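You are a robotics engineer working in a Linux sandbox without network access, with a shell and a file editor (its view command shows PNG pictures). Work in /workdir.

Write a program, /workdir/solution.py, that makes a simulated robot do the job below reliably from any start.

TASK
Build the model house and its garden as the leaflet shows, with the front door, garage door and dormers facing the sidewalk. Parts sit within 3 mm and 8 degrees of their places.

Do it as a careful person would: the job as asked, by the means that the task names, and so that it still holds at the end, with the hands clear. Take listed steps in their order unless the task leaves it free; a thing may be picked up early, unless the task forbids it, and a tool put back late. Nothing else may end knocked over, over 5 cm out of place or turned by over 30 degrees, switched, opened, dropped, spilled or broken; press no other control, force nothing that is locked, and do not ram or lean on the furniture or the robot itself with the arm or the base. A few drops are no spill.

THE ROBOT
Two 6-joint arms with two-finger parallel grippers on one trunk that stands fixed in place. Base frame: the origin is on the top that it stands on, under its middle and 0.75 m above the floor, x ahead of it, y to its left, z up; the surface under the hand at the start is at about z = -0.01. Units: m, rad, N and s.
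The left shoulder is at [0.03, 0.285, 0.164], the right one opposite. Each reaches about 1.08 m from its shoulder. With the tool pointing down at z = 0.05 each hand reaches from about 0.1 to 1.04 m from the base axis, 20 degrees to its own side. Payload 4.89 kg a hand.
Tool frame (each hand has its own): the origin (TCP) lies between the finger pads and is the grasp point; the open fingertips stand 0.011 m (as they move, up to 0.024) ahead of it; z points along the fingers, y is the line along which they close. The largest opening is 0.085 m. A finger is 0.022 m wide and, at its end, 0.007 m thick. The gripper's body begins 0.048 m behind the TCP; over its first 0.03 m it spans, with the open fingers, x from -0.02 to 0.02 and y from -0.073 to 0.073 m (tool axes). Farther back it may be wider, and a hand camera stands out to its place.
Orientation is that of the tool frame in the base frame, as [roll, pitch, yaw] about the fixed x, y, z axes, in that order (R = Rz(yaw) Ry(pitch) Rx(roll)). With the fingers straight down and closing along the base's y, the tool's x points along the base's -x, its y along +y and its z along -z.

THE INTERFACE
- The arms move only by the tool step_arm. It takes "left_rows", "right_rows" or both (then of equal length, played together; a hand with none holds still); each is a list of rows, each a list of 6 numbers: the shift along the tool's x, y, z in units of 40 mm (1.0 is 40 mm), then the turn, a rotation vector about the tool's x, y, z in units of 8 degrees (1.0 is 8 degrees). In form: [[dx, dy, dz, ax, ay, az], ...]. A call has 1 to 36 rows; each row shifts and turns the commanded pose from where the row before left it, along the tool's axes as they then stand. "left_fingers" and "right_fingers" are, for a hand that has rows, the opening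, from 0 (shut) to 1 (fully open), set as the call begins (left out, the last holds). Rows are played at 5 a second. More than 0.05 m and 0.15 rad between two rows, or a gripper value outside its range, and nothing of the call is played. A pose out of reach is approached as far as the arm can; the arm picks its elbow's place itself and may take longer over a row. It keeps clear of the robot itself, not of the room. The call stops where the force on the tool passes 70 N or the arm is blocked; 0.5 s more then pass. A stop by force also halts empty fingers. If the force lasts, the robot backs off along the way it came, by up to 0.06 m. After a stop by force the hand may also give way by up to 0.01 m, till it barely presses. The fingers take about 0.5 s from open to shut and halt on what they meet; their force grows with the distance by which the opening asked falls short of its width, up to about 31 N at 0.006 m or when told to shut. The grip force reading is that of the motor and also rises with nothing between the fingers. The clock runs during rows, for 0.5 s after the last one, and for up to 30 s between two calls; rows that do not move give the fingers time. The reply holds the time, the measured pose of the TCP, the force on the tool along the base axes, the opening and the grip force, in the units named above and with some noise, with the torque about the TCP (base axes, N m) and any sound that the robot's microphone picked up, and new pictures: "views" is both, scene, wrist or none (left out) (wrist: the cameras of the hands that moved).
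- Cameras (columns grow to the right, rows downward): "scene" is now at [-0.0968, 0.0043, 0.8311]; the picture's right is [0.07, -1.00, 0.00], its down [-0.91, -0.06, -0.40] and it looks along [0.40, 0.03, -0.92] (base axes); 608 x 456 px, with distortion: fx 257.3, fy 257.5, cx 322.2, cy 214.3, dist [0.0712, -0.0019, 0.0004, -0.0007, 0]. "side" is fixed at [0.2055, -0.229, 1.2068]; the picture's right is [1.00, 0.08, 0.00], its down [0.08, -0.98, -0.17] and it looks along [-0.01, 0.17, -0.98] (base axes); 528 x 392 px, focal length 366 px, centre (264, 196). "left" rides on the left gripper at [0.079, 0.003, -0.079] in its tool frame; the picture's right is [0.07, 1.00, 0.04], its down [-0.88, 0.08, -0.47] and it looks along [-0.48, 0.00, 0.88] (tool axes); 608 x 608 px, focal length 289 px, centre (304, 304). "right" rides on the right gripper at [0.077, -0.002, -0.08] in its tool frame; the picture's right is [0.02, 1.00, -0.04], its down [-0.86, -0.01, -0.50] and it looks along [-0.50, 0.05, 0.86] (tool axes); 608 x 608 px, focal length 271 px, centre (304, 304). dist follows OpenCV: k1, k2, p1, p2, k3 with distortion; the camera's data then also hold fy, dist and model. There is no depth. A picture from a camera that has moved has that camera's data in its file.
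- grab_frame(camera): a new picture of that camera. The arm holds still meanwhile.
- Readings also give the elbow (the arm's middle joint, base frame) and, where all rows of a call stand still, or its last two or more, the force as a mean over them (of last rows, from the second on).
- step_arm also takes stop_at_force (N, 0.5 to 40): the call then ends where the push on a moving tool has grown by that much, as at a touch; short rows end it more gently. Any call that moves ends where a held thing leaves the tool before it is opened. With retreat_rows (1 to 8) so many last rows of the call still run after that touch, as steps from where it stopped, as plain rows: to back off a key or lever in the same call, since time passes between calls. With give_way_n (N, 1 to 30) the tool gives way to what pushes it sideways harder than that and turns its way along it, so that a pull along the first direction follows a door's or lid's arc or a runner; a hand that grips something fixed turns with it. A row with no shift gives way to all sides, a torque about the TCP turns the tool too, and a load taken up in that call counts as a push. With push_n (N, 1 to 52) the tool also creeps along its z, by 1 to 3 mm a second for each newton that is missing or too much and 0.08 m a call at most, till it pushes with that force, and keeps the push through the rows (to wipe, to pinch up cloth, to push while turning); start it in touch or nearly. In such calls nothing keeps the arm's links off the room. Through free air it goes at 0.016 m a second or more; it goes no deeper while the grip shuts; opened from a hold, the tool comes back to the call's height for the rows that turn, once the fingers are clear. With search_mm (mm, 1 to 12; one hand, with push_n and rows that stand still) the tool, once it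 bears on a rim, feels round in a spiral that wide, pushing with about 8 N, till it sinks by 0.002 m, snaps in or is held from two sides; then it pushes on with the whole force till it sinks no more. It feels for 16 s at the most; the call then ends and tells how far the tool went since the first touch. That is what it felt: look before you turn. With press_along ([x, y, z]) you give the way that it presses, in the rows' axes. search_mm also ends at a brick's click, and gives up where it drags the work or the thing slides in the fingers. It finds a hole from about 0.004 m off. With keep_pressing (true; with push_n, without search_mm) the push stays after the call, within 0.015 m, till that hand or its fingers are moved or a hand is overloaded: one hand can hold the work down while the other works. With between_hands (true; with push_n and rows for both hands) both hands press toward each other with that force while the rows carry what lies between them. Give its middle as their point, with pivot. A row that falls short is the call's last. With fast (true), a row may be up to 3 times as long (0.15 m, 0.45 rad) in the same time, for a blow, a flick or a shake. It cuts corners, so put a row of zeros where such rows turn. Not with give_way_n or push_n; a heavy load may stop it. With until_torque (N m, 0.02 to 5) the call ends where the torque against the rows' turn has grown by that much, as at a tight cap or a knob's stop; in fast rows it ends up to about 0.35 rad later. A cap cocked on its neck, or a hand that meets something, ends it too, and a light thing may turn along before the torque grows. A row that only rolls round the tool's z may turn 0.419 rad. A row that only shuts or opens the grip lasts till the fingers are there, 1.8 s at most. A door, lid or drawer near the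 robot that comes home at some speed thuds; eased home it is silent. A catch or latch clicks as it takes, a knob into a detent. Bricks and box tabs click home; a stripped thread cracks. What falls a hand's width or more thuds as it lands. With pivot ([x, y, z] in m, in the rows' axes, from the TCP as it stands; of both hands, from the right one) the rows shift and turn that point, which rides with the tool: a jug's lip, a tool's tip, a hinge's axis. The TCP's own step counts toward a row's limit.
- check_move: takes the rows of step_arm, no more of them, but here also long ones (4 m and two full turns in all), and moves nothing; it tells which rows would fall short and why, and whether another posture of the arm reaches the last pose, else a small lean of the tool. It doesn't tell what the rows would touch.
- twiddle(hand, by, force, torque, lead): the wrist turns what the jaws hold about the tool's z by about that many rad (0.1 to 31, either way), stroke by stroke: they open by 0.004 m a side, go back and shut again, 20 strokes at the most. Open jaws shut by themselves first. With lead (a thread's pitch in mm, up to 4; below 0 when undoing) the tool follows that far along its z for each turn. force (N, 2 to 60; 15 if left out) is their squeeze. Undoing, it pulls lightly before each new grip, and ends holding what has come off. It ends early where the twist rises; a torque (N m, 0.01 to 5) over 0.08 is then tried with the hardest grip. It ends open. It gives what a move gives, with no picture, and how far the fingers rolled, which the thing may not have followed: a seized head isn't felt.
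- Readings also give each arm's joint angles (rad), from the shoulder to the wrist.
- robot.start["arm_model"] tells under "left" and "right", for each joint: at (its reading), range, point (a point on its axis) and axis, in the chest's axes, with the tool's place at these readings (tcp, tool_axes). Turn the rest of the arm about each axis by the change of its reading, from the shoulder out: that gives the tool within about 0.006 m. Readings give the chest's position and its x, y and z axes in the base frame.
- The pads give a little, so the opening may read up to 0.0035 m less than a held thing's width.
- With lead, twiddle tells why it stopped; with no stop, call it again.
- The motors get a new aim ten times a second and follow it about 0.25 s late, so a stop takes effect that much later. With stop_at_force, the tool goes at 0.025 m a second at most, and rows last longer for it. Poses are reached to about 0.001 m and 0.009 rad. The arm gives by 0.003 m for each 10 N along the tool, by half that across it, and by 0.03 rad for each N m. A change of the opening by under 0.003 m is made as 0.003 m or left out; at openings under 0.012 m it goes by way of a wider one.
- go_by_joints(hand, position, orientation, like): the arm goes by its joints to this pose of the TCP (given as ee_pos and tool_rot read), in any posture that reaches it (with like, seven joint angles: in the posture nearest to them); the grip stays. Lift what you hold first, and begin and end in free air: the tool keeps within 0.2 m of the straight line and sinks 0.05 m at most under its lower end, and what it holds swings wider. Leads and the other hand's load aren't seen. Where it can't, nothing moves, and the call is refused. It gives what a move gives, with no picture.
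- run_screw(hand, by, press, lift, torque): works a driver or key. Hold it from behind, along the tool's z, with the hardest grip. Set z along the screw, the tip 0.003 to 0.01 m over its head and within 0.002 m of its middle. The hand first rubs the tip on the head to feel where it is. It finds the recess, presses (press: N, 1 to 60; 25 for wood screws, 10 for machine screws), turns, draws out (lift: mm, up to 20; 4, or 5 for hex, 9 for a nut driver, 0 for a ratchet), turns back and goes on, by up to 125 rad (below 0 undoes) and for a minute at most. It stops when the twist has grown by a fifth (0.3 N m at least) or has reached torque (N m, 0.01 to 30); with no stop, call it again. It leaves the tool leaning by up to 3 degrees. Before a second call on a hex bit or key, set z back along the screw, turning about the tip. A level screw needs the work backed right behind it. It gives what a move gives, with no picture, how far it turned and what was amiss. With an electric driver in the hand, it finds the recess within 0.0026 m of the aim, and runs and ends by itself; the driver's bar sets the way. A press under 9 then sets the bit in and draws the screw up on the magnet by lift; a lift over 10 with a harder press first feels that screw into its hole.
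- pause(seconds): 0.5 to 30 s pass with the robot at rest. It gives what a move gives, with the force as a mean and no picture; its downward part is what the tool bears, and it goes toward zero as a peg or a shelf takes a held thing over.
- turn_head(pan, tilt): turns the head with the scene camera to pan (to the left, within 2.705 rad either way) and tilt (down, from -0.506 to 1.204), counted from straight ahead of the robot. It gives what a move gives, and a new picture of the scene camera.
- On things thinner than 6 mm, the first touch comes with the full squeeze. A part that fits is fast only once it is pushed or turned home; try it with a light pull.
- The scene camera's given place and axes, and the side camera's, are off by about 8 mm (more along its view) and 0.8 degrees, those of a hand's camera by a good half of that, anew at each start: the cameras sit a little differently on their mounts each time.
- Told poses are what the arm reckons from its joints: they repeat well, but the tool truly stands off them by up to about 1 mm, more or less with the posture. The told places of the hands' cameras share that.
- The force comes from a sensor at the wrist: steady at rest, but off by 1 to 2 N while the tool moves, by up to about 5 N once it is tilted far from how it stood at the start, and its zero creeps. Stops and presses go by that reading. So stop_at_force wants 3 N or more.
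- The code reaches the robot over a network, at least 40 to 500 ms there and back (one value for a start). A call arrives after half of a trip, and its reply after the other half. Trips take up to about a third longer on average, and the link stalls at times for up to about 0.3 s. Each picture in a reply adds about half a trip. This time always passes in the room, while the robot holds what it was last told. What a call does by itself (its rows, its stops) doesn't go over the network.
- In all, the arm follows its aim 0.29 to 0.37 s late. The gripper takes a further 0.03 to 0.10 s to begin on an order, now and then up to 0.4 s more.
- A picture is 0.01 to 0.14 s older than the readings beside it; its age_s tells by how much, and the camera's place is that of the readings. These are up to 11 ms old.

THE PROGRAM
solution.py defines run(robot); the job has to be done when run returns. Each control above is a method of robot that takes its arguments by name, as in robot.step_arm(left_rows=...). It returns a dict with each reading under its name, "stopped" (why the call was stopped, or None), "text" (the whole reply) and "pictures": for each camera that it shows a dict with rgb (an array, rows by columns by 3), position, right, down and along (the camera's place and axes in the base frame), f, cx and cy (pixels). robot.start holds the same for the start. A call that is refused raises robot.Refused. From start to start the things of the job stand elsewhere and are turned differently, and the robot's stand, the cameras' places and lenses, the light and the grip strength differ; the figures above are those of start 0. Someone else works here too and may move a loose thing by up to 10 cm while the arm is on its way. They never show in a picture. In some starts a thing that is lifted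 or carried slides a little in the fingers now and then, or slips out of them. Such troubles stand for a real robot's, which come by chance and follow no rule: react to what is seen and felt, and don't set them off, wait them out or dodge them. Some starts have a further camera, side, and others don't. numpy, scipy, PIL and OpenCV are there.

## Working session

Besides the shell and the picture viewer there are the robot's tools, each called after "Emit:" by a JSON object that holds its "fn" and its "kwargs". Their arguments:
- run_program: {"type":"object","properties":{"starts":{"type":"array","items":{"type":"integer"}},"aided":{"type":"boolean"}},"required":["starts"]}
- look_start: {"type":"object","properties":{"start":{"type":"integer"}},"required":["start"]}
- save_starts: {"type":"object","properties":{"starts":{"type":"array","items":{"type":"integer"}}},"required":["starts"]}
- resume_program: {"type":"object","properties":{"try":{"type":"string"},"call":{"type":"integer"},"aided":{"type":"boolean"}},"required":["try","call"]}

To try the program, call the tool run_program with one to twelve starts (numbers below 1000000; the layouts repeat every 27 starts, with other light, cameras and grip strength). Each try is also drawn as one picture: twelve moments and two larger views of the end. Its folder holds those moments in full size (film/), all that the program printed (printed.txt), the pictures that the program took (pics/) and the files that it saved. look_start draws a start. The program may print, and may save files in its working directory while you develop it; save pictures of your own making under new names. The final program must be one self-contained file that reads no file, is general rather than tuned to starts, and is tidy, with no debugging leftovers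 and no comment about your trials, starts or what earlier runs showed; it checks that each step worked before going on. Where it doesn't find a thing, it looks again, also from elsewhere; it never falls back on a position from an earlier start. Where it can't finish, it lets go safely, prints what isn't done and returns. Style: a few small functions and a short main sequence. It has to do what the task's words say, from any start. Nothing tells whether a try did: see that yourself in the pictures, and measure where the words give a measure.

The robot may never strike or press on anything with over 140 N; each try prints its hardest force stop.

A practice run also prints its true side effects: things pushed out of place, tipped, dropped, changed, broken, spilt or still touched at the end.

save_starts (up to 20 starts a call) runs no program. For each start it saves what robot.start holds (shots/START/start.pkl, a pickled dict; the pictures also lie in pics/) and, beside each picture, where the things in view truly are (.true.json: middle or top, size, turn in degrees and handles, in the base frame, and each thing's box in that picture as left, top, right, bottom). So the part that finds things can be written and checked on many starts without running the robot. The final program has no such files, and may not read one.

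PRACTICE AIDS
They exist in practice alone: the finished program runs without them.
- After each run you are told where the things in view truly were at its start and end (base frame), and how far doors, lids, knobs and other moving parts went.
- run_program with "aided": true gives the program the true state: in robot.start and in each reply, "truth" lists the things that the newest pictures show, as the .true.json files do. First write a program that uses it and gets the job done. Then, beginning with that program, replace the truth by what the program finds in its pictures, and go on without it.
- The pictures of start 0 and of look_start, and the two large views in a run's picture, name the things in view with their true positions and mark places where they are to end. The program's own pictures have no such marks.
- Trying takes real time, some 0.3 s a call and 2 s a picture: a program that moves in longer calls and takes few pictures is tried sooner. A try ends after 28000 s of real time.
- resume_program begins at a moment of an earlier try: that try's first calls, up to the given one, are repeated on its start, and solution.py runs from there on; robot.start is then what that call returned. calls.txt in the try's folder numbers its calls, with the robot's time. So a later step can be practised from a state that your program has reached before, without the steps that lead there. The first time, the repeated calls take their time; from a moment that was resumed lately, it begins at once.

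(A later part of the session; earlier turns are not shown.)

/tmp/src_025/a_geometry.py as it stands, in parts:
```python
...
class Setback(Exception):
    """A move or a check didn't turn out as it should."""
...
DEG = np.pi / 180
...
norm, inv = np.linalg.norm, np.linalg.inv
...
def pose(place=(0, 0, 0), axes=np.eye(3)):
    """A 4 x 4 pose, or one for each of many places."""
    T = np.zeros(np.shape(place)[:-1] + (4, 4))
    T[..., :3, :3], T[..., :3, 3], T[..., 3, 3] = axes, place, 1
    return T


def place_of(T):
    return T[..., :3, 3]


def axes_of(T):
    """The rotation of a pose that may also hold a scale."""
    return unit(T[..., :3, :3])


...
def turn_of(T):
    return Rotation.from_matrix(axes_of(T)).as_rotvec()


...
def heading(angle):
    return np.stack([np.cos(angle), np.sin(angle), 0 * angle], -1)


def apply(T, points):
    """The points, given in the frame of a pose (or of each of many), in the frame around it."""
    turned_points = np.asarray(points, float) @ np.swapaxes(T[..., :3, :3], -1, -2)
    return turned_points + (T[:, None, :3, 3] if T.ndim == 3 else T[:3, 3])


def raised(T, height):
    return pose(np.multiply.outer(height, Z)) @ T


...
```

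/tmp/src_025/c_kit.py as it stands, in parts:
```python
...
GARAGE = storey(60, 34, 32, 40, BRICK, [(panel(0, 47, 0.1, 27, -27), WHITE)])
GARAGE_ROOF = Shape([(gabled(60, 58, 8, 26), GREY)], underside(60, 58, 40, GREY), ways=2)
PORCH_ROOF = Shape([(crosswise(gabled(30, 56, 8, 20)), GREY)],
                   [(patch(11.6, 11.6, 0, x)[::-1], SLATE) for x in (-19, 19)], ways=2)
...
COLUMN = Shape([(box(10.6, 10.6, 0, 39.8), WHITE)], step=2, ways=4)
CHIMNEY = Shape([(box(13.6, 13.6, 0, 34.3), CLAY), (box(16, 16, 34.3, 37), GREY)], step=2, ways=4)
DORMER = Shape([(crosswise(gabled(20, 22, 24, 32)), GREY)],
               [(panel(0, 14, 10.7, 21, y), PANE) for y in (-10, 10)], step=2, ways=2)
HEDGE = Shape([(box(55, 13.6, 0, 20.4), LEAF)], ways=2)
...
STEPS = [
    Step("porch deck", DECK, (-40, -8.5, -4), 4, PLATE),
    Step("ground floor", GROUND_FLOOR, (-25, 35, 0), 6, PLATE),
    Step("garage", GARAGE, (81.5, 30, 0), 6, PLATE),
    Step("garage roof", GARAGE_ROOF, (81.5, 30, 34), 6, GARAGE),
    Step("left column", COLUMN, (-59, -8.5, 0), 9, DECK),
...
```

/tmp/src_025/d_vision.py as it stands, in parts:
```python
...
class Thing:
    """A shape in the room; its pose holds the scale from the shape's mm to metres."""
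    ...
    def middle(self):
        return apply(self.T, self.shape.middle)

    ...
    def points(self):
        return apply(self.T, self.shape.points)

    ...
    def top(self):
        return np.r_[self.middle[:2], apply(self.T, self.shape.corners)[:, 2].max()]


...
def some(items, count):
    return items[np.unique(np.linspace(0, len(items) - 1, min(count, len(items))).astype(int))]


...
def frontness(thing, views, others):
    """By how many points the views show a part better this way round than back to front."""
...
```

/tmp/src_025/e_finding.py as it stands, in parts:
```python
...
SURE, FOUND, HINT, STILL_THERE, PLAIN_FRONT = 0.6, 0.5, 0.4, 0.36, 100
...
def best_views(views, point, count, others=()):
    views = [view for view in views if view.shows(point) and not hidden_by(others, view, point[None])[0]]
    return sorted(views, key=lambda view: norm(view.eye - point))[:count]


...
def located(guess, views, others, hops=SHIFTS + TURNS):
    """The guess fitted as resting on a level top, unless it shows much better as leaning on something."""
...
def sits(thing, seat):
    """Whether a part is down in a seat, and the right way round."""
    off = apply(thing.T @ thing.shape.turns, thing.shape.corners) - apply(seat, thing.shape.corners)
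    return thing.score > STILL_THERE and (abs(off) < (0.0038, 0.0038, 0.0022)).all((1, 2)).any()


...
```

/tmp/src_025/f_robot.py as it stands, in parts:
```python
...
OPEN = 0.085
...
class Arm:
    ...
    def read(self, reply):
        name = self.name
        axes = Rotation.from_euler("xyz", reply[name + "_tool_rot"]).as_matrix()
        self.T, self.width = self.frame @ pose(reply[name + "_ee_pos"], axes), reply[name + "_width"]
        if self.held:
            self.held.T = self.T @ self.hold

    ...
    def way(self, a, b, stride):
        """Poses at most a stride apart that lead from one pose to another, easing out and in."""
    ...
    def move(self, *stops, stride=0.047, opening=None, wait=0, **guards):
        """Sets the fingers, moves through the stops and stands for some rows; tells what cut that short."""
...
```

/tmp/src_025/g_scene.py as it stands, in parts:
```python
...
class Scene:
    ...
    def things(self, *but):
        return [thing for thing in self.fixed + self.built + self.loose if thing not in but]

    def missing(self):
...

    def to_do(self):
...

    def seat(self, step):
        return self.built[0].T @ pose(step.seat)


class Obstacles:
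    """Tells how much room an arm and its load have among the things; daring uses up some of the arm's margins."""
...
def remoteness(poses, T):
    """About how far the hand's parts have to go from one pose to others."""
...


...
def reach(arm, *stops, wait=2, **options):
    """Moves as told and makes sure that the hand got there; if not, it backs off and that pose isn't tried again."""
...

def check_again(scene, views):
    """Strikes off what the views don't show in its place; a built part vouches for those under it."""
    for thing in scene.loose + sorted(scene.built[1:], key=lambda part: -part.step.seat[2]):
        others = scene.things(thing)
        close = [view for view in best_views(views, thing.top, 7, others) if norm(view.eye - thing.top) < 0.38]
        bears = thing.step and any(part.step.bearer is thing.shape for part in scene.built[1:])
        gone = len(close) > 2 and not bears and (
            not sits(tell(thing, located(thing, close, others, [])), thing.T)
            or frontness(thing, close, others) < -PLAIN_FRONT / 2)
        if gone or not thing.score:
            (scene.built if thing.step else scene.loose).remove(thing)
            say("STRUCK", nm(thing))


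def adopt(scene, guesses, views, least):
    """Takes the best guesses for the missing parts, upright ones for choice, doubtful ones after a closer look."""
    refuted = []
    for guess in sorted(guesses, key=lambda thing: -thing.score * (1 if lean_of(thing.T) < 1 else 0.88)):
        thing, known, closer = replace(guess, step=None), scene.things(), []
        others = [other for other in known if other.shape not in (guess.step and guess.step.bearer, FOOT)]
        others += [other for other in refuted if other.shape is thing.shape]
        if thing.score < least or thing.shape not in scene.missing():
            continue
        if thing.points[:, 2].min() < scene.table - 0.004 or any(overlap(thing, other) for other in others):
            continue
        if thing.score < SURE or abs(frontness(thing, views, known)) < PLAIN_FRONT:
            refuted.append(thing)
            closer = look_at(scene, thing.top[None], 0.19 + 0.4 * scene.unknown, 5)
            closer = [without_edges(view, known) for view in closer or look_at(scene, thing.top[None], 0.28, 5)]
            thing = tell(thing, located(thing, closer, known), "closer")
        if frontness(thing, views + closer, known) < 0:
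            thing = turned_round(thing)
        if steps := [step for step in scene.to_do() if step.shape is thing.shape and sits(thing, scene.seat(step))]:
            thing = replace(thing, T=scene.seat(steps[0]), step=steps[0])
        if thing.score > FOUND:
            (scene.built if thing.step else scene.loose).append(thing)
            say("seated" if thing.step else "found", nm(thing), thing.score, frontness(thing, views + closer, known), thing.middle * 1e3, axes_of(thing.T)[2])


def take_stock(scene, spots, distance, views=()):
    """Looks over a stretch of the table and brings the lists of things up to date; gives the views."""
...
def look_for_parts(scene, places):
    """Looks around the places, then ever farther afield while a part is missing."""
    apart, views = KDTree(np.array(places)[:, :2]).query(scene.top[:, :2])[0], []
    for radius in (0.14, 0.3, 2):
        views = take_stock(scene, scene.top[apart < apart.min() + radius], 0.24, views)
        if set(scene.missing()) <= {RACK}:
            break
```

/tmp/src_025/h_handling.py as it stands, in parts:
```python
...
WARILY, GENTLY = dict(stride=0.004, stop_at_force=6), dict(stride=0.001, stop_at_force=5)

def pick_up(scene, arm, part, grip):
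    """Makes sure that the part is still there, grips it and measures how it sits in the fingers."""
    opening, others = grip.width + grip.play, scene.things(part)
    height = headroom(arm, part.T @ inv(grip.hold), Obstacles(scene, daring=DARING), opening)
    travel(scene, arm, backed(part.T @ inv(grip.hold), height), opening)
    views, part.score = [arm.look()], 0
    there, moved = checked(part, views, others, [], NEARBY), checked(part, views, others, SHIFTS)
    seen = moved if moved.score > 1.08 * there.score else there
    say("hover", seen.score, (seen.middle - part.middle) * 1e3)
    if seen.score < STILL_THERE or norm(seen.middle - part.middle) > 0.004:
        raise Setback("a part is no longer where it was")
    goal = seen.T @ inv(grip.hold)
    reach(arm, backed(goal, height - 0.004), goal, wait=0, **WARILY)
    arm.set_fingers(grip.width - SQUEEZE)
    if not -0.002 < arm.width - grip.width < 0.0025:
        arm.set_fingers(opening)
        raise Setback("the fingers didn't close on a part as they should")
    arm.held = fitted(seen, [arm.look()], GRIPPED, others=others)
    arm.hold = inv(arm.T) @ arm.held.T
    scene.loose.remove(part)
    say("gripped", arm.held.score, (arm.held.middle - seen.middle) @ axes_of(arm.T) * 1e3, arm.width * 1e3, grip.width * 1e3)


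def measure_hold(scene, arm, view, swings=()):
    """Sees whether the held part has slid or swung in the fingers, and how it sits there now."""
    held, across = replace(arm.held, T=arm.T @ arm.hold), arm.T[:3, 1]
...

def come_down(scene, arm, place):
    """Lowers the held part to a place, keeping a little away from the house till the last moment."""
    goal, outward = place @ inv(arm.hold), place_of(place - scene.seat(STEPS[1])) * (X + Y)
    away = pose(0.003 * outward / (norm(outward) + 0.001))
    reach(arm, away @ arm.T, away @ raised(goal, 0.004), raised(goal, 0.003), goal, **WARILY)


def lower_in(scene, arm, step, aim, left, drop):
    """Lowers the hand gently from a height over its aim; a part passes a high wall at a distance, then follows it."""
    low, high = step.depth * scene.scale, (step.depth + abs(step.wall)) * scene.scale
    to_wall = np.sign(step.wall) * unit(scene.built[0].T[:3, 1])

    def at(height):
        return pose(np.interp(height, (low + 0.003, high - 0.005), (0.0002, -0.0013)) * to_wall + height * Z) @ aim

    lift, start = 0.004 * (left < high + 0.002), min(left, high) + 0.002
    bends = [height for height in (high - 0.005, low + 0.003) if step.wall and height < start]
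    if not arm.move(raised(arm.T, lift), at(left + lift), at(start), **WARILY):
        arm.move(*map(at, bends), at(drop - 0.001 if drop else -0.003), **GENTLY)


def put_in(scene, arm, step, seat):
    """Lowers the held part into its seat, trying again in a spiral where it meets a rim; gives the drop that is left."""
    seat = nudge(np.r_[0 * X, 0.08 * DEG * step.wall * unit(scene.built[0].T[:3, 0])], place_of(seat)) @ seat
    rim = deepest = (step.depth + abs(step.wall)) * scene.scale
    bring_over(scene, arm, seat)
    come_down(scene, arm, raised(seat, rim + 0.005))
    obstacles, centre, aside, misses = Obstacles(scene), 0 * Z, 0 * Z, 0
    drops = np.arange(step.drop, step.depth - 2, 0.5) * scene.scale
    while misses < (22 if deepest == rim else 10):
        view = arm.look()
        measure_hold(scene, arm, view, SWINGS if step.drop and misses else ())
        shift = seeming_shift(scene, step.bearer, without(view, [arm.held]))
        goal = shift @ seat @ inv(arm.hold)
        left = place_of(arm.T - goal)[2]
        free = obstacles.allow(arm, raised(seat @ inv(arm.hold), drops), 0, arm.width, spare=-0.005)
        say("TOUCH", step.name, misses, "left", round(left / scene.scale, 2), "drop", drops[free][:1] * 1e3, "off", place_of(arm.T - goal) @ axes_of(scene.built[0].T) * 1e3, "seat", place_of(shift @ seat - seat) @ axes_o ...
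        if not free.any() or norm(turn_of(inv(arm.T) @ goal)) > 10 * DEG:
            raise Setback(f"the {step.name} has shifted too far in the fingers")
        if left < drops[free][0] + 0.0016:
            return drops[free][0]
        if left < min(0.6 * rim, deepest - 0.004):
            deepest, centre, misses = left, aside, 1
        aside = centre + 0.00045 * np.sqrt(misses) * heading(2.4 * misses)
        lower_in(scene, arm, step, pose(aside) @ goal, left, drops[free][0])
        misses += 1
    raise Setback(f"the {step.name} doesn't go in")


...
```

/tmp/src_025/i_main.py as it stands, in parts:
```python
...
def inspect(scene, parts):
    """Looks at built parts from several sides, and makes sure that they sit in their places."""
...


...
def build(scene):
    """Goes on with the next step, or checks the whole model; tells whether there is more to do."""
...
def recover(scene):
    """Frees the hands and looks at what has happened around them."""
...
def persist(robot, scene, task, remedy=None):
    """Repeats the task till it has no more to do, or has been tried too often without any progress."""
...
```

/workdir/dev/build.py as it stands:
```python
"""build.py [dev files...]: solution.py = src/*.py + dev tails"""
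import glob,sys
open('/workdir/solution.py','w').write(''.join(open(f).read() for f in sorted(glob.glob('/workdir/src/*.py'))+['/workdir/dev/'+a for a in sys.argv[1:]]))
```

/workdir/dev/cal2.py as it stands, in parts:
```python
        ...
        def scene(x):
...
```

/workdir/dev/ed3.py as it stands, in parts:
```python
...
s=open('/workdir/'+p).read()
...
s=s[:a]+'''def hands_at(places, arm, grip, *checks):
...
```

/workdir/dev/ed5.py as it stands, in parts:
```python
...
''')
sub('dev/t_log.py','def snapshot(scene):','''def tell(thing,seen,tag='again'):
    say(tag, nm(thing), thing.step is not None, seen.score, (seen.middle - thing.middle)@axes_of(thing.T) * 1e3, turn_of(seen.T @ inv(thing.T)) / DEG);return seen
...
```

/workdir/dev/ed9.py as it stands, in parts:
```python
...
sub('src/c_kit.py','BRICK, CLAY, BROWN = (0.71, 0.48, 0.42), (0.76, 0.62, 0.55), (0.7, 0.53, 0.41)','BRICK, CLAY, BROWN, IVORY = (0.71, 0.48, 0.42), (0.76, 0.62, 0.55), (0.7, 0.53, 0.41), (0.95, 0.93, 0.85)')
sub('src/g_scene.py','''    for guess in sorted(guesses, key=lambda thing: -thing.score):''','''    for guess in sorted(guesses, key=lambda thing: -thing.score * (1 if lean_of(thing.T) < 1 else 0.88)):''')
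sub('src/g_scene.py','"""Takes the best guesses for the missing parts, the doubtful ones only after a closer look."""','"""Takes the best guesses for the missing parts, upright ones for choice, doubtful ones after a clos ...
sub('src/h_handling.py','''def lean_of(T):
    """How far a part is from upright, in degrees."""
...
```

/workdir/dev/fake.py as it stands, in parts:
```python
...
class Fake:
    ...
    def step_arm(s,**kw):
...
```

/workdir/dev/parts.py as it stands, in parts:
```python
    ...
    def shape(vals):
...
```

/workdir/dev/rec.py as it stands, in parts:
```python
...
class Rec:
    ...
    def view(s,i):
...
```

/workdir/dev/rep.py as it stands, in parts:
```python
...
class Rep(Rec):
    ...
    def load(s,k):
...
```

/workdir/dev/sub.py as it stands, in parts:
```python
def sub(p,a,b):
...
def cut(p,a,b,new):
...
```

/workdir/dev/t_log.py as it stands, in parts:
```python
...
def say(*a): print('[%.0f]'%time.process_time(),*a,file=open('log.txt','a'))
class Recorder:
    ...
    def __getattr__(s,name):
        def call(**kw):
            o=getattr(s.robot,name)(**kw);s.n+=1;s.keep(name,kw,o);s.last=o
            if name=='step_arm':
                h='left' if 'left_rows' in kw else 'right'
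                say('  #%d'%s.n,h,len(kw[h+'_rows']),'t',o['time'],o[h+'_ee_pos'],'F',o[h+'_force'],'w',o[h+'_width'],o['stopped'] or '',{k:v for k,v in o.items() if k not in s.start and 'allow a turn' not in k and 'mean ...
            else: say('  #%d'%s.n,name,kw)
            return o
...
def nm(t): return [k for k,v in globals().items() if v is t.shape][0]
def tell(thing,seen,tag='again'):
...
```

```bash
cd /workdir/dev; python3 - <<'E'
from sub import *
cut('src/g_scene.py','def check_again(','\n\ndef adopt','''def is_covered(scene, part):
    """Whether something that a built part bears lies on it, or may do so."""
    above = [thing.shape for thing in scene.things()
             if norm(thing.middle - part.middle) < 0.08 and thing.middle[2] > part.middle[2]]
    return any(step.bearer is part.shape and step.shape in above + scene.missing() for step in STEPS)


def check_again(scene, views):
    """Strikes off what the views should show in its place, but don't."""
    for thing in scene.loose + scene.built[1:]:
        others = scene.things(thing)
        close = [view for view in best_views(views, thing.top, 7, others) if norm(view.eye - thing.top) < 0.38]
        gone = len(close) > 2 and not (thing.step and is_covered(scene, thing)) and (
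            not sits(tell(thing, located(thing, close, others, [])), thing.T)
            or frontness(thing, close, others) < -PLAIN_FRONT / 2)
        if gone or not thing.score:
            (scene.built if thing.step else scene.loose).remove(thing)
            say("STRUCK", nm(thing))
''')
sub('src/g_scene.py','''        views = take_stock(scene, scene.top[apart < apart.min() + radius], 0.24, views)
''','''        views = take_stock(scene, scene.top[apart < apart.min() + radius], 0.24, views)
        check_again(scene, views)
''')
cut('src/h_handling.py','def come_down(','\n\ndef lower_in','''def come_down(scene, arm, place):
    """Lowers the held part to a place, keeping a little away from its neighbours till it is there."""
    goal, away = place @ inv(arm.hold), sidestep(scene, arm.held.shape, place)
    reach(arm, away @ arm.T, away @ goal, goal, **WARILY)
''')
sub('src/h_handling.py','''def pick_up(''','''def sidestep(scene, shape, T):
    """A small level shift, if any is needed, that keeps a part off its neighbours on its way above a pose."""
    shifts = np.vstack([0 * X, 0.004 * heading(np.arange(16) * 22.5 * DEG)])
    swept = np.vstack(apply(raised(T, np.arange(0, 0.06, 0.002)), some(shape.edges, 200)))
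    gaps = Obstacles(scene).points.query(shifts[:, None] + swept, distance_upper_bound=0.004)[0]
    return pose(shifts[np.minimum(gaps, 0.004).mean(1).argmax()])


def pick_up(''')
sub('src/h_handling.py','''arm.width * 1e3, grip.width * 1e3)
''','''arm.width * 1e3, grip.width * 1e3)
    away = sidestep(scene, part.shape, raised(arm.held.T, 0.009))
    if place_of(away).any():
        arm.move(raised(arm.T, 0.009), away @ raised(arm.T, 0.009), **WARILY)
''')
sub('src/h_handling.py','''    """Makes sure that the part is still there, grips it and measures how it sits in the fingers."""''','''    """Makes sure that the part is still there, grips it, measures how it sits in the fingers and frees it."""''')
sub('src/h_handling.py','''        if left < drops[free][0] + 0.0016:
''','''        if left < -0.0024:
            raise Setback(f"the {step.name} has nothing to rest on")
        if left < drops[free][0] + 0.0016:
''')
sub('dev/t_log.py',"            o=getattr(s.robot,name)(**kw);","            assert s.n<1100,'dev limit'\n            o=getattr(s.robot,name)(**kw);")
E
python3 - <<'E'
from rep import *
r=Rep('025_start230',700);r.load(0);sc=r.scene
A=axes_of(sc.built[0].T)
for st in STEPS:
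    t=time.process_time();print(st.name,(place_of(sidestep(sc,st.shape,raised(sc.seat(st),(st.depth+abs(st.wall))*sc.scale+.005)))@A*1e3).round(1),'%.1f'%(time.process_time()-t));sc.built.append(Thing(st.shape,sc.seat(st),1,st))
for p in list(sc.built[1:]):
    if p.shape in (PORCH_ROOF,GARAGE_ROOF,GARAGE,COLUMN,DORMER,CHIMNEY,HEDGE):
        st=p.step;sc.built.remove(p);print('late',st.name,[(place_of(sidestep(sc,st.shape,raised(sc.seat(st),h)))@A*1e3).round(1) for h in ((st.depth+abs(st.wall))*sc.scale+.005,.009)]);sc.built.append(p)
E
```

```text
porch deck [0. 0. 0.] 0.0
ground floor [0.1 4.  0. ] 0.0
garage [ 2.8 -2.9  0. ] 0.0
garage roof [0. 0. 0.] 0.1
left column [0. 0. 0.] 0.0
right column [0. 0. 0.] 0.0
porch roof [0. 0. 0.] 0.0
upper floor [-2.8  2.9  0. ] 0.1
main roof [0. 0. 0.] 0.1
chimney [0. 0. 0.] 0.1
left dormer [0. 0. 0.] 0.1
right dormer [0. 0. 0.] 0.0
hedge [0. 0. 0.] 0.0
fence [0. 0. 0.] 0.0
cypress [0. 0. 0.] 0.1
left round tree [0. 0. 0.] 0.0
right round tree [0. 0. 0.] 0.0
late garage [array([ 4. , -0.1,  0. ]), array([ 4. , -0.1,  0. ])]
late garage roof [array([ 4. , -0.1,  0. ]), array([ 4. , -0.1,  0. ])]
late left column [array([ 4. , -0.1,  0. ]), array([ 4. , -0.1,  0. ])]
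late right column [array([-4. ,  0.1,  0. ]), array([-4. ,  0.1,  0. ])]
late porch roof [array([-0.1, -4. ,  0. ]), array([-0.1, -4. ,  0. ])]
late chimney [array([0., 0., 0.]), array([1.6, 3.7, 0. ])]
late left dormer [array([0., 0., 0.]), array([ 1.4, -3.7,  0. ])]
late right dormer [array([0., 0., 0.]), array([ 1.4, -3.7,  0. ])]
late hedge [array([0., 0., 0.]), array([-0.1, -4. ,  0. ])]
```

```bash
cd /workdir/dev; python3 - <<'E'
from sub import *
sub('src/h_handling.py','raised(arm.held.T, 0.009))','raised(arm.held.T, 0.03))')
E
python3 mkresume.py 025_start227 410 1
```

```text
(no output)
```

Emit:
{"fn": "resume_program", "kwargs": {"try": "025_start227", "call": 410, "aided": true}}

```text
start 227: the program ran to its end; ended at 1617 s after 178 calls; force stops 0; side effects: none; picture: runs/026_start227/film.png
truly, at the start (base frame, m): brick ground floor middle [0.474, 0.299, 0.023], turned -90.0 degrees; upper floor middle [0.269, 0.24, 0.019], turned 28.0 degrees; main roof middle [0.58, 0.321, 0.018], turned -87.0 degrees; dormer middle [0.384, -0.441, 0.016], turned 120.0 degrees; dormer middle [0.343, -0.329, 0.016], turned -108.0 degrees; chimney middle [0.074, -0.144, 0.018], turned 53.0 degrees; brick garage middle [0.328, 0.475, 0.02], turned -171.0 degrees; garage roof middle [0.197, -0.417, 0.013], turned -45.0 degrees; porch deck middle [0.103, -0.26, 0.006], turned 121.0 degrees; porch roof middle [0.443, -0.509, 0.01], turned -26.0 degrees; porch column middle [0.527, 0.106, 0.02], turned 33.0 degrees; porch column middle [0.474, -0.047, 0.02], turned 32.0 degrees; round model tree middle [0.392, -0.344, 0.031], turned -63.0 degrees; round model tree middle [0.302, -0.236, 0.031], turned -122.0 degrees; model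 cypress middle [0.13, -0.156, 0.042], turned 30.0 degrees; model hedge middle [0.26, 0.346, 0.01], turned -58.0 degrees
truly, at the end (base frame, m): brick ground floor middle [0.375, 0.008, 0.04], turned -92.0 degrees; upper floor middle [0.375, 0.008, 0.076], turned -92.0 degrees; main roof middle [0.375, 0.008, 0.107], turned -92.0 degrees; dormer middle [0.384, -0.441, 0.016], turned 120.0 degrees; dormer middle [0.361, 0.042, 0.109], turned -91.0 degrees; chimney middle [0.379, -0.054, 0.125], turned 88.0 degrees; brick garage middle [0.366, -0.097, 0.037], turned -92.0 degrees; garage roof middle [0.366, -0.097, 0.064], turned 88.0 degrees; porch deck middle [0.333, 0.025, 0.02], turned 87.0 degrees; porch roof middle [0.333, 0.025, 0.062], turned 88.0 degrees; porch column middle [0.332, 0.006, 0.037], turned 87.0 degrees; porch column middle [0.334, 0.044, 0.037], turned -2.0 degrees; round model tree middle [0.392, -0.344, 0.031], turned -63.0 degrees; round model tree middle [0.302, -0.236, 0.031], turned -122.0 degrees; model cypress middle [0.13, -0.156, 0.042], turned 30.0 degrees; model hedge middle [0.26, 0.346, 0.01], turned -58.0 degrees
Setback: a part is no longer where it was
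```

```bash
cd /workdir/dev; grep "found\|seated\|SETBACK\|SHIFT\|STRUCK\|DRAG\|=====\|TOUCH\|released\|Error" ../runs/026_start227/log.txt | cut -c1-150 | head -40
```

```text
[5] STRUCK GARAGE_ROOF
[15] found GARAGE_ROOF 0.8617597317703705 inf [370.6785 -96.427   70.025 ] [ 0.003  -0.1984  0.9801]
[15] ===== garage roof
[18] TOUCH garage roof 0 left 11.25 drop [0.] off [-0.8686  0.5934 11.1524] seat [ 0.7001  0.3322 -0.1202] x [ 0.9678 -0.0035 -0.2517] aside [0. 0. 0.
[18] TOUCH garage roof 1 left 1.0 drop [0.] off [ 1.1373 -0.1114  0.9931] seat [-0.4184  0.1181  0.0026] x [ 0.9658  0.0076 -0.2593] aside [0. 0. 0.] 
[18] released GARAGE_ROOF True 0.7998886256931502 [-0.5951 -0.0128  0.2753] [ 0.025  -0.0003  0.395 ]
[18] ===== left dormer
[22] SETBACK a part is no longer where it was
[26] STRUCK DORMER
[111] seated DORMER 0.8057861302373277 inf [362.4593  42.4622 108.8023] [0. 0. 1.]
```

```bash
cd /workdir/dev; cat > t_x.py <<'E'

def trial(sc):
    st=sc.to_do()[0];sc.loose.remove([t for t in sc.loose if t.shape is st.shape][0]);sc.built.append(Thing(st.shape,sc.seat(st),1,st));goal=len(sc.built)
    recover(sc);persist(sc.arms[0].robot,sc,lambda sc:len(sc.built)<goal and build(sc),recover);inspect(sc,sc.built[1:])
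E
python3 mkresume.py 025_start226 281 1 t_x.py
```

```text
(no output)
```

Emit:
{"fn": "resume_program", "kwargs": {"try": "025_start226", "call": 281, "aided": true}}

```text
start 226: the program ran to its end; ended at 926 s after 43 calls; force stops 0; side effects: none; picture: runs/027_start226/film.png
truly, at the start (base frame, m): brick ground floor middle [0.132, 0.217, 0.016], turned 36.0 degrees; upper floor middle [0.423, 0.238, 0.012], turned 115.0 degrees; main roof middle [0.372, 0.486, 0.011], turned -163.0 degrees; dormer middle [0.326, -0.234, 0.009], turned -129.0 degrees; dormer middle [0.261, -0.391, 0.009], turned -64.0 degrees; chimney middle [0.402, -0.242, 0.012], turned 114.0 degrees; brick garage middle [0.244, 0.302, 0.013], turned 37.0 degrees; garage roof middle [0.672, 0.279, 0.006], turned -133.0 degrees; porch deck middle [0.207, -0.343, 0.0], turned -117.0 degrees; porch roof middle [0.293, -0.3, 0.003], turned -90.0 degrees; porch column middle [0.187, -0.246, 0.013], turned -158.0 degrees; porch column middle [0.598, -0.449, 0.013], turned -123.0 degrees; round model tree middle [0.124, -0.221, 0.025], turned 26.0 degrees; round model tree middle [0.369, -0.316, 0.025], turned 88.0 degrees; model cypress middle [0.467, -0.128, 0.036], turned 143.0 degrees; model hedge middle [0.194, -0.097, 0.004], turned 112.0 degrees
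truly, at the end (base frame, m): brick ground floor middle [0.372, -0.013, 0.034], turned -90.0 degrees; upper floor middle [0.372, -0.013, 0.07], turned 90.0 degrees; main roof middle [0.372, -0.013, 0.101], turned -89.0 degrees; dormer middle [0.326, -0.234, 0.009], turned -129.0 degrees; dormer middle [0.261, -0.391, 0.009], turned -64.0 degrees; chimney middle [0.402, -0.242, 0.012], turned 114.0 degrees; brick garage middle [0.368, -0.119, 0.031], turned -90.0 degrees; garage roof middle [0.368, -0.119, 0.058], turned -90.0 degrees; porch deck middle [0.329, 0.001, 0.014], turned -89.0 degrees; porch roof middle [0.328, 0.001, 0.056], turned -90.0 degrees; porch column middle [0.328, 0.02, 0.031], turned -89.0 degrees; porch column middle [0.329, -0.018, 0.031], turned -89.0 degrees; round model tree middle [0.124, -0.221, 0.025], turned 26.0 degrees; round model tree middle [0.369, -0.316, 0.025], turned 88.0 degrees; model cypress middle [0.467, -0.128, 0.036], turned 143.0 degrees; model hedge middle [0.194, -0.097, 0.004], turned 112.0 degrees
```

```bash
cd /workdir/dev; grep "found\|seated\|SETBACK\|SHIFT\|STRUCK\|DRAG\|=====\|TOUCH\|released\|Error" ../runs/027_start226/log.txt | cut -c1-130 | head -50
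```

```text
[7] STRUCK PORCH_ROOF
[16] found PORCH_ROOF 0.9034488519223777 inf [326.8435   0.8601  54.0718] [-0.0056 -0.7315  0.6818]
[18] ===== porch roof
[21] TOUCH porch roof 0 left 9.28 drop [0.] off [-0.0448  0.7184  9.2132] seat [ 0.2134 -0.6041  0.1185] x [-0.0027 -0.7109 -0.703
[21] TOUCH porch roof 1 left -0.13 drop [0.] off [-0.2229 -0.8592 -0.1275] seat [ 0.3486 -0.4143  0.1369] x [-0.0018 -0.7042 -0.71
[21] released PORCH_ROOF True 0.7981875938850578 [ 0.6073 -1.1187  0.0153] [0.0069 0.0046 0.1042]
```

```bash
cd /workdir/dev; cat > t_drop2.py <<'E'

# ---- dev harness: lets parts fall mid-carry
_reach=reach;_rng=None;_dropped=Counter();_bring=bring_over;_fault=[0]
def reach(arm,*stops,**kw):
    if not _fault[0] or not arm.held: return _reach(arm,*stops,**kw)
    _fault[0]=0;way=np.concatenate([arm.way(a,b,.047) for a,b in pairwise((arm.T,*stops))])
    k=int(len(way)*_rng.random()**.5);say('FAULT',nm(arm.held),k,len(way),place_of(way[k]))
    done=[s for s in stops if remoteness(way,s).argmin()<k]
    arm.move(*done,way[k]);w=arm.opening;arm.held=None
    P=[arm.T,*way[k+1:k+4],way[min(k+3,len(way)-1)]]
    rows=[np.r_[place_of(h)/.04,turn_of(h)/(8*DEG)].tolist() for h in (inv(a)@b for a,b in pairwise(P))]
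    rows=[[x*.5 for x in r] for r in rows]
    arm.opening=min(w+.008,OPEN);arm.read(arm.robot.step_arm(**{arm.name+'_rows':rows,arm.name+'_fingers':arm.opening/OPEN}))
    raise Setback('harness slip')
def bring_over(scene,arm,place):
    global _rng
    _rng=_rng or np.random.default_rng(int(scene.scale*1e9))
    key=scene.to_do()[0].name;_dropped[key]+=1
    _fault[0]=_dropped[key]==1 and _rng.random()<.3
    _bring(scene,arm,place)
E
python3 build.py t_log.py t_drop2.py; rm -rf /tmp/src_028; cp -r ../src /tmp/src_028
```

```text
(no output)
```

Emit:
{"fn": "run_program", "kwargs": {"starts": [233,234,238,239,240,241,242], "aided": true}}

```text
start 233: the program ran to its end; ended at 1487 s after 512 calls; force stops 0; side effects: none; picture: runs/028_start233/film.png
truly, at the start (base frame, m): brick ground floor middle [0.248, 0.421, 0.022], turned -170.0 degrees; upper floor middle [0.369, 0.344, 0.018], turned -112.0 degrees; main roof middle [0.486, 0.337, 0.017], turned -102.0 degrees; dormer middle [0.339, -0.188, 0.015], turned -5.0 degrees; dormer middle [0.215, -0.168, 0.015], turned -124.0 degrees; chimney middle [0.468, -0.403, 0.017], turned 95.0 degrees; brick garage middle [0.444, 0.509, 0.019], turned -62.0 degrees; garage roof middle [0.672, 0.323, 0.012], turned -36.0 degrees; porch deck middle [0.191, 0.112, 0.005], turned -164.0 degrees; porch roof middle [0.139, -0.254, 0.009], turned -134.0 degrees; porch column middle [0.221, -0.438, 0.019], turned -26.0 degrees; porch column middle [0.274, -0.23, 0.019], turned 74.0 degrees; round model tree middle [0.191, -0.275, 0.031], turned 83.0 degrees; round model tree middle [0.309, -0.261, 0.031], turned -61.0 degrees; model cypress middle [0.156, -0.057, 0.043], turned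 116.0 degrees; model hedge middle [0.46, -0.104, 0.009], turned 26.0 degrees
truly, at the end (base frame, m): brick ground floor middle [0.38, 0.069, 0.041], turned -101.0 degrees; upper floor middle [0.38, 0.07, 0.078], turned 79.0 degrees; main roof middle [0.38, 0.07, 0.11], turned -101.0 degrees; dormer middle [0.373, 0.108, 0.112], turned 79.0 degrees; dormer middle [0.359, 0.038, 0.112], turned 78.0 degrees; chimney middle [0.374, 0.006, 0.129], turned 169.0 degrees; brick garage middle [0.355, -0.038, 0.038], turned -101.0 degrees; garage roof middle [0.354, -0.038, 0.066], turned -101.0 degrees; porch deck middle [0.339, 0.092, 0.019], turned -101.0 degrees; porch roof middle [0.339, 0.093, 0.064], turned 79.0 degrees; porch column middle [0.336, 0.073, 0.038], turned 169.0 degrees; porch column middle [0.343, 0.112, 0.038], turned 79.0 degrees; round model tree middle [0.265, -0.076, 0.038], turned 101.0 degrees; round model tree middle [0.334, 0.176, 0.038], turned 23.0 degrees; model cypress middle [0.428, 0.173, 0.049], turned 93.0 degrees; model hedge middle [0.27, 0.051, 0.023], turned 79.0 degrees
Setback: harness slip
Setback: harness slip

start 234: the program ran to its end; ended at 1403 s after 529 calls; force stops 0; side effects: none; picture: runs/028_start234/film.png
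truly, at the start (base frame, m): brick ground floor middle [0.486, 0.372, 0.015], turned 55.0 degrees; upper floor middle [0.0, 0.161, 0.012], turned -177.0 degrees; main roof middle [0.455, 0.081, 0.011], turned -93.0 degrees; dormer middle [0.474, -0.301, 0.009], turned 14.0 degrees; dormer middle [0.243, -0.254, 0.009], turned 113.0 degrees; chimney middle [0.357, -0.229, 0.011], turned 176.0 degrees; brick garage middle [0.518, -0.256, 0.013], turned -80.0 degrees; garage roof middle [0.488, 0.505, 0.006], turned 78.0 degrees; porch deck middle [0.574, -0.382, 0.0], turned 15.0 degrees; porch roof middle [0.337, -0.324, 0.003], turned 99.0 degrees; porch column middle [0.271, 0.314, 0.013], turned 139.0 degrees; porch column middle [0.356, -0.153, 0.013], turned -71.0 degrees; round model tree middle [0.516, -0.354, 0.024], turned -66.0 degrees; round model tree middle [0.176, -0.232, 0.024], turned -140.0 degrees; model cypress middle [0.071, -0.139, 0.034], turned 175.0 degrees; model hedge middle [0.192, -0.332, 0.004], turned -19.0 degrees
truly, at the end (base frame, m): brick ground floor middle [0.327, 0.061, 0.032], turned -92.0 degrees; upper floor middle [0.327, 0.06, 0.067], turned 88.0 degrees; main roof middle [0.327, 0.06, 0.096], turned -92.0 degrees; dormer middle [0.313, 0.028, 0.098], turned -91.0 degrees; dormer middle [0.315, 0.093, 0.098], turned -92.0 degrees; chimney middle [0.331, 0.001, 0.113], turned 178.0 degrees; brick garage middle [0.319, -0.04, 0.03], turned -92.0 degrees; garage roof middle [0.319, -0.04, 0.055], turned 88.0 degrees; porch deck middle [0.286, 0.076, 0.013], turned 88.0 degrees; porch roof middle [0.285, 0.076, 0.053], turned -92.0 degrees; porch column middle [0.287, 0.094, 0.03], turned 88.0 degrees; porch column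 middle [0.286, 0.059, 0.03], turned -92.0 degrees; round model tree middle [0.244, -0.086, 0.03], turned -6.0 degrees; round model tree middle [0.27, 0.151, 0.03], turned -100.0 degrees; model cypress middle [0.356, 0.162, 0.04], turned 125.0 degrees; model hedge middle [0.231, 0.029, 0.016], turned -92.0 degrees
Setback: harness slip

start 238: the program ran to its end; ended at 1547 s after 517 calls; force stops 0; side effects: none; picture: runs/028_start238/film.png
truly, at the start (base frame, m): brick ground floor middle [0.395, 0.17, 0.015], turned 167.0 degrees; upper floor middle [0.257, 0.21, 0.011], turned -102.0 degrees; main roof middle [0.11, 0.286, 0.01], turned -126.0 degrees; dormer middle [0.332, -0.266, 0.009], turned -121.0 degrees; dormer middle [0.373, -0.253, 0.009], turned -75.0 degrees; chimney middle [0.343, -0.39, 0.011], turned -42.0 degrees; brick garage middle [0.243, 0.36, 0.012], turned -56.0 degrees; garage roof middle [0.458, 0.37, 0.006], turned -80.0 degrees; porch deck middle [0.178, -0.429, 0.0], turned -169.0 degrees; porch roof middle [0.091, -0.198, 0.003], turned 53.0 degrees; porch column middle [0.183, -0.182, 0.012], turned -146.0 degrees; porch column middle [0.375, -0.295, 0.012], turned 0.0 degrees; round model tree middle [0.559, -0.402, 0.024], turned -19.0 degrees; round model tree middle [0.283, -0.56, 0.024], turned 87.0 degrees; model cypress middle [0.301, -0.348, 0.034], turned 123.0 degrees; model hedge middle [0.594, -0.317, 0.003], turned -30.0 degrees
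truly, at the end (base frame, m): brick ground floor middle [0.329, -0.024, 0.032], turned -83.0 degrees; upper floor middle [0.33, -0.024, 0.066], turned -83.0 degrees; main roof middle [0.33, -0.024, 0.095], turned -83.0 degrees; dormer middle [0.321, -0.057, 0.096], turned 97.0 degrees; dormer middle [0.313, 0.006, 0.096], turned -83.0 degrees; chimney middle [0.342, -0.08, 0.112], turned 7.0 degrees; brick garage middle [0.337, -0.124, 0.029], turned -83.0 degrees; garage roof middle [0.338, -0.123, 0.054], turned -83.0 degrees; porch deck middle [0.287, -0.016, 0.013], turned -83.0 degrees; porch roof middle [0.287, -0.016, 0.053], turned 97.0 degrees; porch column middle [0.285, 0.001, 0.029], turned -83.0 degrees; porch column middle [0.289, -0.034, 0.029], turned 97.0 degrees; round model tree middle [0.26, 0.054, 0.029], turned 18.0 degrees; round model tree middle [0.271, -0.181, 0.029], turned 164.0 degrees; model cypress middle [0.342, 0.078, 0.039], turned 30.0 degrees; model hedge middle [0.24, -0.071, 0.016], turned 97.0 degrees
Setback: harness slip
Setback: harness slip
Setback: harness slip

start 239: the program ran to its end; ended at 1733 s after 633 calls; force stops 0; side effects: none; picture: runs/028_start239/film.png
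truly, at the start (base frame, m): brick ground floor middle [0.143, 0.16, 0.017], turned 49.0 degrees; upper floor middle [0.322, 0.315, 0.013], turned -64.0 degrees; main roof middle [0.589, 0.309, 0.012], turned -29.0 degrees; dormer middle [0.55, -0.256, 0.01], turned 20.0 degrees; dormer middle [0.231, -0.247, 0.01], turned 147.0 degrees; chimney middle [0.335, -0.291, 0.012], turned 138.0 degrees; brick garage middle [0.549, 0.513, 0.014], turned 131.0 degrees; garage roof middle [0.371, 0.5, 0.007], turned 165.0 degrees; porch roof middle [0.554, -0.316, 0.004], turned -13.0 degrees; porch column middle [0.303, -0.202, 0.014], turned 27.0 degrees; porch column middle [0.334, -0.241, 0.014], turned -119.0 degrees; round model tree middle [0.242, -0.19, 0.027], turned 99.0 degrees; round model tree middle [0.276, -0.435, 0.027], turned 79.0 degrees; model cypress middle [0.369, -0.414, 0.038], turned -82.0 degrees; model hedge middle [0.171, -0.157, 0.004], turned -160.0 degrees; picket fence middle [0.274, -0.308, 0.005], turned 68.0 degrees
truly, at the end (base frame, m): brick ground floor middle [0.387, 0.051, 0.036], turned -96.0 degrees; upper floor middle [0.387, 0.051, 0.074], turned -96.0 degrees; main roof middle [0.387, 0.051, 0.106], turned -95.0 degrees; dormer middle [0.369, 0.017, 0.108], turned 85.0 degrees; dormer middle [0.375, 0.088, 0.108], turned -95.0 degrees; chimney middle [0.387, -0.015, 0.126], turned -95.0 degrees; brick garage middle [0.371, -0.06, 0.033], turned -96.0 degrees; garage roof middle [0.371, -0.06, 0.061], turned 84.0 degrees; porch deck middle [0.343, 0.071, 0.015], turned 84.0 degrees; porch roof middle [0.343, 0.071, 0.059], turned 84.0 degrees; porch column middle [0.345, 0.091, 0.033], turned -6.0 degrees; porch column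 middle [0.341, 0.052, 0.033], turned -96.0 degrees; round model tree middle [0.331, 0.155, 0.033], turned 81.0 degrees; round model tree middle [0.284, -0.106, 0.033], turned 89.0 degrees; model cypress middle [0.427, 0.16, 0.044], turned 46.0 degrees; model hedge middle [0.278, 0.023, 0.018], turned 84.0 degrees
Setback: harness slip
Setback: harness slip
Setback: harness slip
Setback: a part is no longer where it was
Setback: harness slip
Setback: stopped in row 13 (left hand): the force on the tool changed by as much as was asked; the commanded pose now lies on the row's line, as far along as the tool got

start 240: the program ran to its end; ended at 2561 s after 1100 calls; force stops 0; side effects: none; picture: runs/028_start240/film.png
truly, at the start (base frame, m): brick ground floor middle [0.193, 0.207, 0.018], turned -87.0 degrees; upper floor middle [0.402, 0.319, 0.014], turned 126.0 degrees; main roof middle [0.616, 0.439, 0.013], turned 165.0 degrees; dormer middle [0.404, -0.496, 0.011], turned 15.0 degrees; dormer middle [0.536, -0.387, 0.011], turned 50.0 degrees; chimney middle [0.524, -0.266, 0.013], turned 18.0 degrees; brick garage middle [0.436, 0.177, 0.015], turned -141.0 degrees; garage roof middle [0.22, 0.462, 0.008], turned -58.0 degrees; porch deck middle [0.226, -0.252, 0.002], turned 169.0 degrees; porch roof middle [0.207, -0.348, 0.006], turned 130.0 degrees; porch column middle [0.278, -0.222, 0.015], turned -69.0 degrees; porch column middle [0.351, -0.341, 0.015], turned 127.0 degrees; round model tree middle [0.459, -0.382, 0.026], turned 79.0 degrees; round model tree middle [0.683, -0.253, 0.026], turned 0.0 degrees; model cypress middle [0.492, -0.482, 0.036], turned -125.0 degrees; model hedge middle [0.356, -0.444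, 0.006], turned 93.0 degrees
truly, at the end (base frame, m): brick ground floor middle [0.358, -0.009, 0.034], turned -95.0 degrees; upper floor middle [0.397, 0.326, 0.066], turned -135.0 degrees; main roof middle [0.616, 0.439, 0.013], turned 165.0 degrees; dormer middle [0.404, -0.496, 0.011], turned 15.0 degrees; dormer middle [0.536, -0.387, 0.011], turned 50.0 degrees; chimney middle [0.524, -0.266, 0.013], turned 18.0 degrees; brick garage middle [0.344, -0.107, 0.031], turned -95.0 degrees; garage roof middle [0.344, -0.107, 0.056], turned 85.0 degrees; porch deck middle [0.319, 0.009, 0.015], turned -95.0 degrees; porch roof middle [0.318, 0.009, 0.054], turned 85.0 degrees; porch column middle [0.317, -0.009, 0.031], turned -96.0 degrees; round model tree middle [0.459, -0.382, 0.026], turned 79.0 degrees; round model tree middle [0.683, -0.253, 0.026], turned 0.0 degrees; model cypress middle [0.492, -0.482, 0.036], turned -125.0 degrees; model hedge middle [0.356, -0.444, 0.006], turned 93.0 degrees; picket fence middle [0.107, -0.287, 0.007], turned -118.0 degrees
Setback: harness slip
Setback: harness slip
Setback: harness slip
Setback: harness slip
Setback: the upper floor doesn't go in
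Setback: the upper floor doesn't go in
Setback: the upper floor doesn't go in
Setback: the upper floor doesn't go in
Setback: the upper floor doesn't go in
Setback: the upper floor doesn't go in
CRASH AssertionError('dev limit')

start 241: the program ran to its end; ended at 1921 s after 668 calls; force stops 0; side effects: none; picture: runs/028_start241/film.png
truly, at the start (base frame, m): brick ground floor middle [0.534, 0.313, 0.024], turned 9.0 degrees; upper floor middle [0.263, 0.238, 0.02], turned -72.0 degrees; main roof middle [0.155, 0.277, 0.019], turned 80.0 degrees; dormer middle [0.399, -0.257, 0.017], turned -64.0 degrees; dormer middle [0.351, -0.296, 0.017], turned 176.0 degrees; chimney middle [0.285, -0.271, 0.019], turned -82.0 degrees; brick garage middle [0.281, 0.382, 0.021], turned 123.0 degrees; garage roof middle [0.458, 0.447, 0.014], turned -35.0 degrees; porch deck middle [0.399, -0.459, 0.007], turned -136.0 degrees; porch roof middle [0.406, -0.565, 0.01], turned 102.0 degrees; porch column middle [0.617, -0.371, 0.021], turned -77.0 degrees; porch column middle [0.278, -0.363, 0.021], turned -108.0 degrees; round model tree middle [0.529, -0.531, 0.034], turned -79.0 degrees; round model tree middle [0.596, -0.281, 0.034], turned 64.0 degrees; model cypress middle [0.503, -0.109, 0.046], turned 66.0 degrees; model hedge middle [0.703, -0.305, 0.011], turned -37.0 degrees
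truly, at the end (base frame, m): brick ground floor middle [0.366, -0.011, 0.044], turned -83.0 degrees; upper floor middle [0.366, -0.011, 0.082], turned -83.0 degrees; main roof middle [0.366, -0.01, 0.115], turned -83.0 degrees; dormer middle [0.346, 0.024, 0.117], turned 97.0 degrees; dormer middle [0.355, -0.048, 0.117], turned 97.0 degrees; chimney middle [0.38, -0.076, 0.135], turned -83.0 degrees; brick garage middle [0.374, -0.124, 0.04], turned -83.0 degrees; garage roof middle [0.374, -0.124, 0.069], turned -83.0 degrees; porch deck middle [0.318, -0.001, 0.022], turned -83.0 degrees; porch roof middle [0.317, -0.001, 0.067], turned 97.0 degrees; porch column middle [0.32, -0.021, 0.04], turned -83.0 degrees; porch column middle [0.315, 0.02, 0.04], turned -83.0 degrees; round model tree middle [0.298, -0.189, 0.04], turned -22.0 degrees; round model tree middle [0.287, 0.08, 0.04], turned 81.0 degrees; model cypress middle [0.381, 0.106, 0.052], turned 162.0 degrees; model hedge middle [0.263, -0.063, 0.025], turned 97.0 degrees
Setback: harness slip
Setback: harness slip
Setback: harness slip
Setback: harness slip

start 242: the program ran to its end; ended at 2547 s after 886 calls; force stops 0; side effects: none; picture: runs/028_start242/film.png
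truly, at the start (base frame, m): brick ground floor middle [0.031, 0.243, 0.023], turned 139.0 degrees; upper floor middle [0.382, 0.247, 0.019], turned 71.0 degrees; main roof middle [0.272, 0.268, 0.018], turned 82.0 degrees; dormer middle [0.416, -0.331, 0.015], turned -67.0 degrees; dormer middle [0.2, -0.256, 0.015], turned -86.0 degrees; chimney middle [0.374, -0.112, 0.018], turned 29.0 degrees; brick garage middle [0.483, 0.256, 0.02], turned -21.0 degrees; garage roof middle [0.49, 0.404, 0.012], turned 129.0 degrees; porch deck middle [0.375, 0.0, 0.005], turned -86.0 degrees; porch roof middle [0.278, -0.524, 0.009], turned 170.0 degrees; porch column middle [0.09, -0.242, 0.02], turned -58.0 degrees; porch column middle [0.163, -0.268, 0.02], turned -117.0 degrees; round model tree middle [0.244, -0.405, 0.033], turned -170.0 degrees; round model tree middle [0.469, -0.4, 0.033], turned 8.0 degrees; model cypress middle [0.017, -0.196, 0.044], turned 108.0 degrees; model hedge middle [0.268, -0.281, 0.01], turned -92.0 degrees
truly, at the end (base frame, m): brick ground floor middle [0.265, 0.004, 0.042], turned -95.0 degrees; upper floor middle [0.264, 0.004, 0.081], turned -96.0 degrees; main roof middle [0.264, 0.004, 0.114], turned -96.0 degrees; dormer middle [0.245, -0.031, 0.116], turned -95.0 degrees; dormer middle [0.252, 0.042, 0.116], turned 85.0 degrees; chimney middle [0.264, -0.063, 0.134], turned 85.0 degrees; brick garage middle [0.249, -0.109, 0.039], turned -96.0 degrees; garage roof middle [0.249, -0.109, 0.068], turned 84.0 degrees; porch deck middle [0.22, 0.025, 0.02], turned -96.0 degrees; porch roof middle [0.219, 0.024, 0.066], turned 85.0 degrees; porch column middle [0.222, 0.045, 0.039], turned -96.0 degrees; porch column middle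 [0.218, 0.004, 0.039], turned -96.0 degrees; round model tree middle [0.207, 0.11, 0.039], turned 162.0 degrees; round model tree middle [0.161, -0.156, 0.039], turned 44.0 degrees; model cypress middle [0.305, 0.116, 0.051], turned 117.0 degrees; model hedge middle [0.153, -0.025, 0.023], turned -96.0 degrees
Setback: harness slip
Setback: harness slip
Setback: harness slip
Setback: harness slip
Setback: harness slip
Setback: stopped in row 12 (left hand): the force on the tool changed by as much as was asked; the commanded pose now lies on the row's line, as far along as the tool got
Setback: stopped in row 13 (left hand): the force on the tool changed by as much as was asked; the commanded pose now lies on the row's line, as far along as the tool got
Setback: harness slip
Setback: a part is no longer where it was
Setback: harness slip
Setback: harness slip
Setback: harness slip
Setback: harness slip
```

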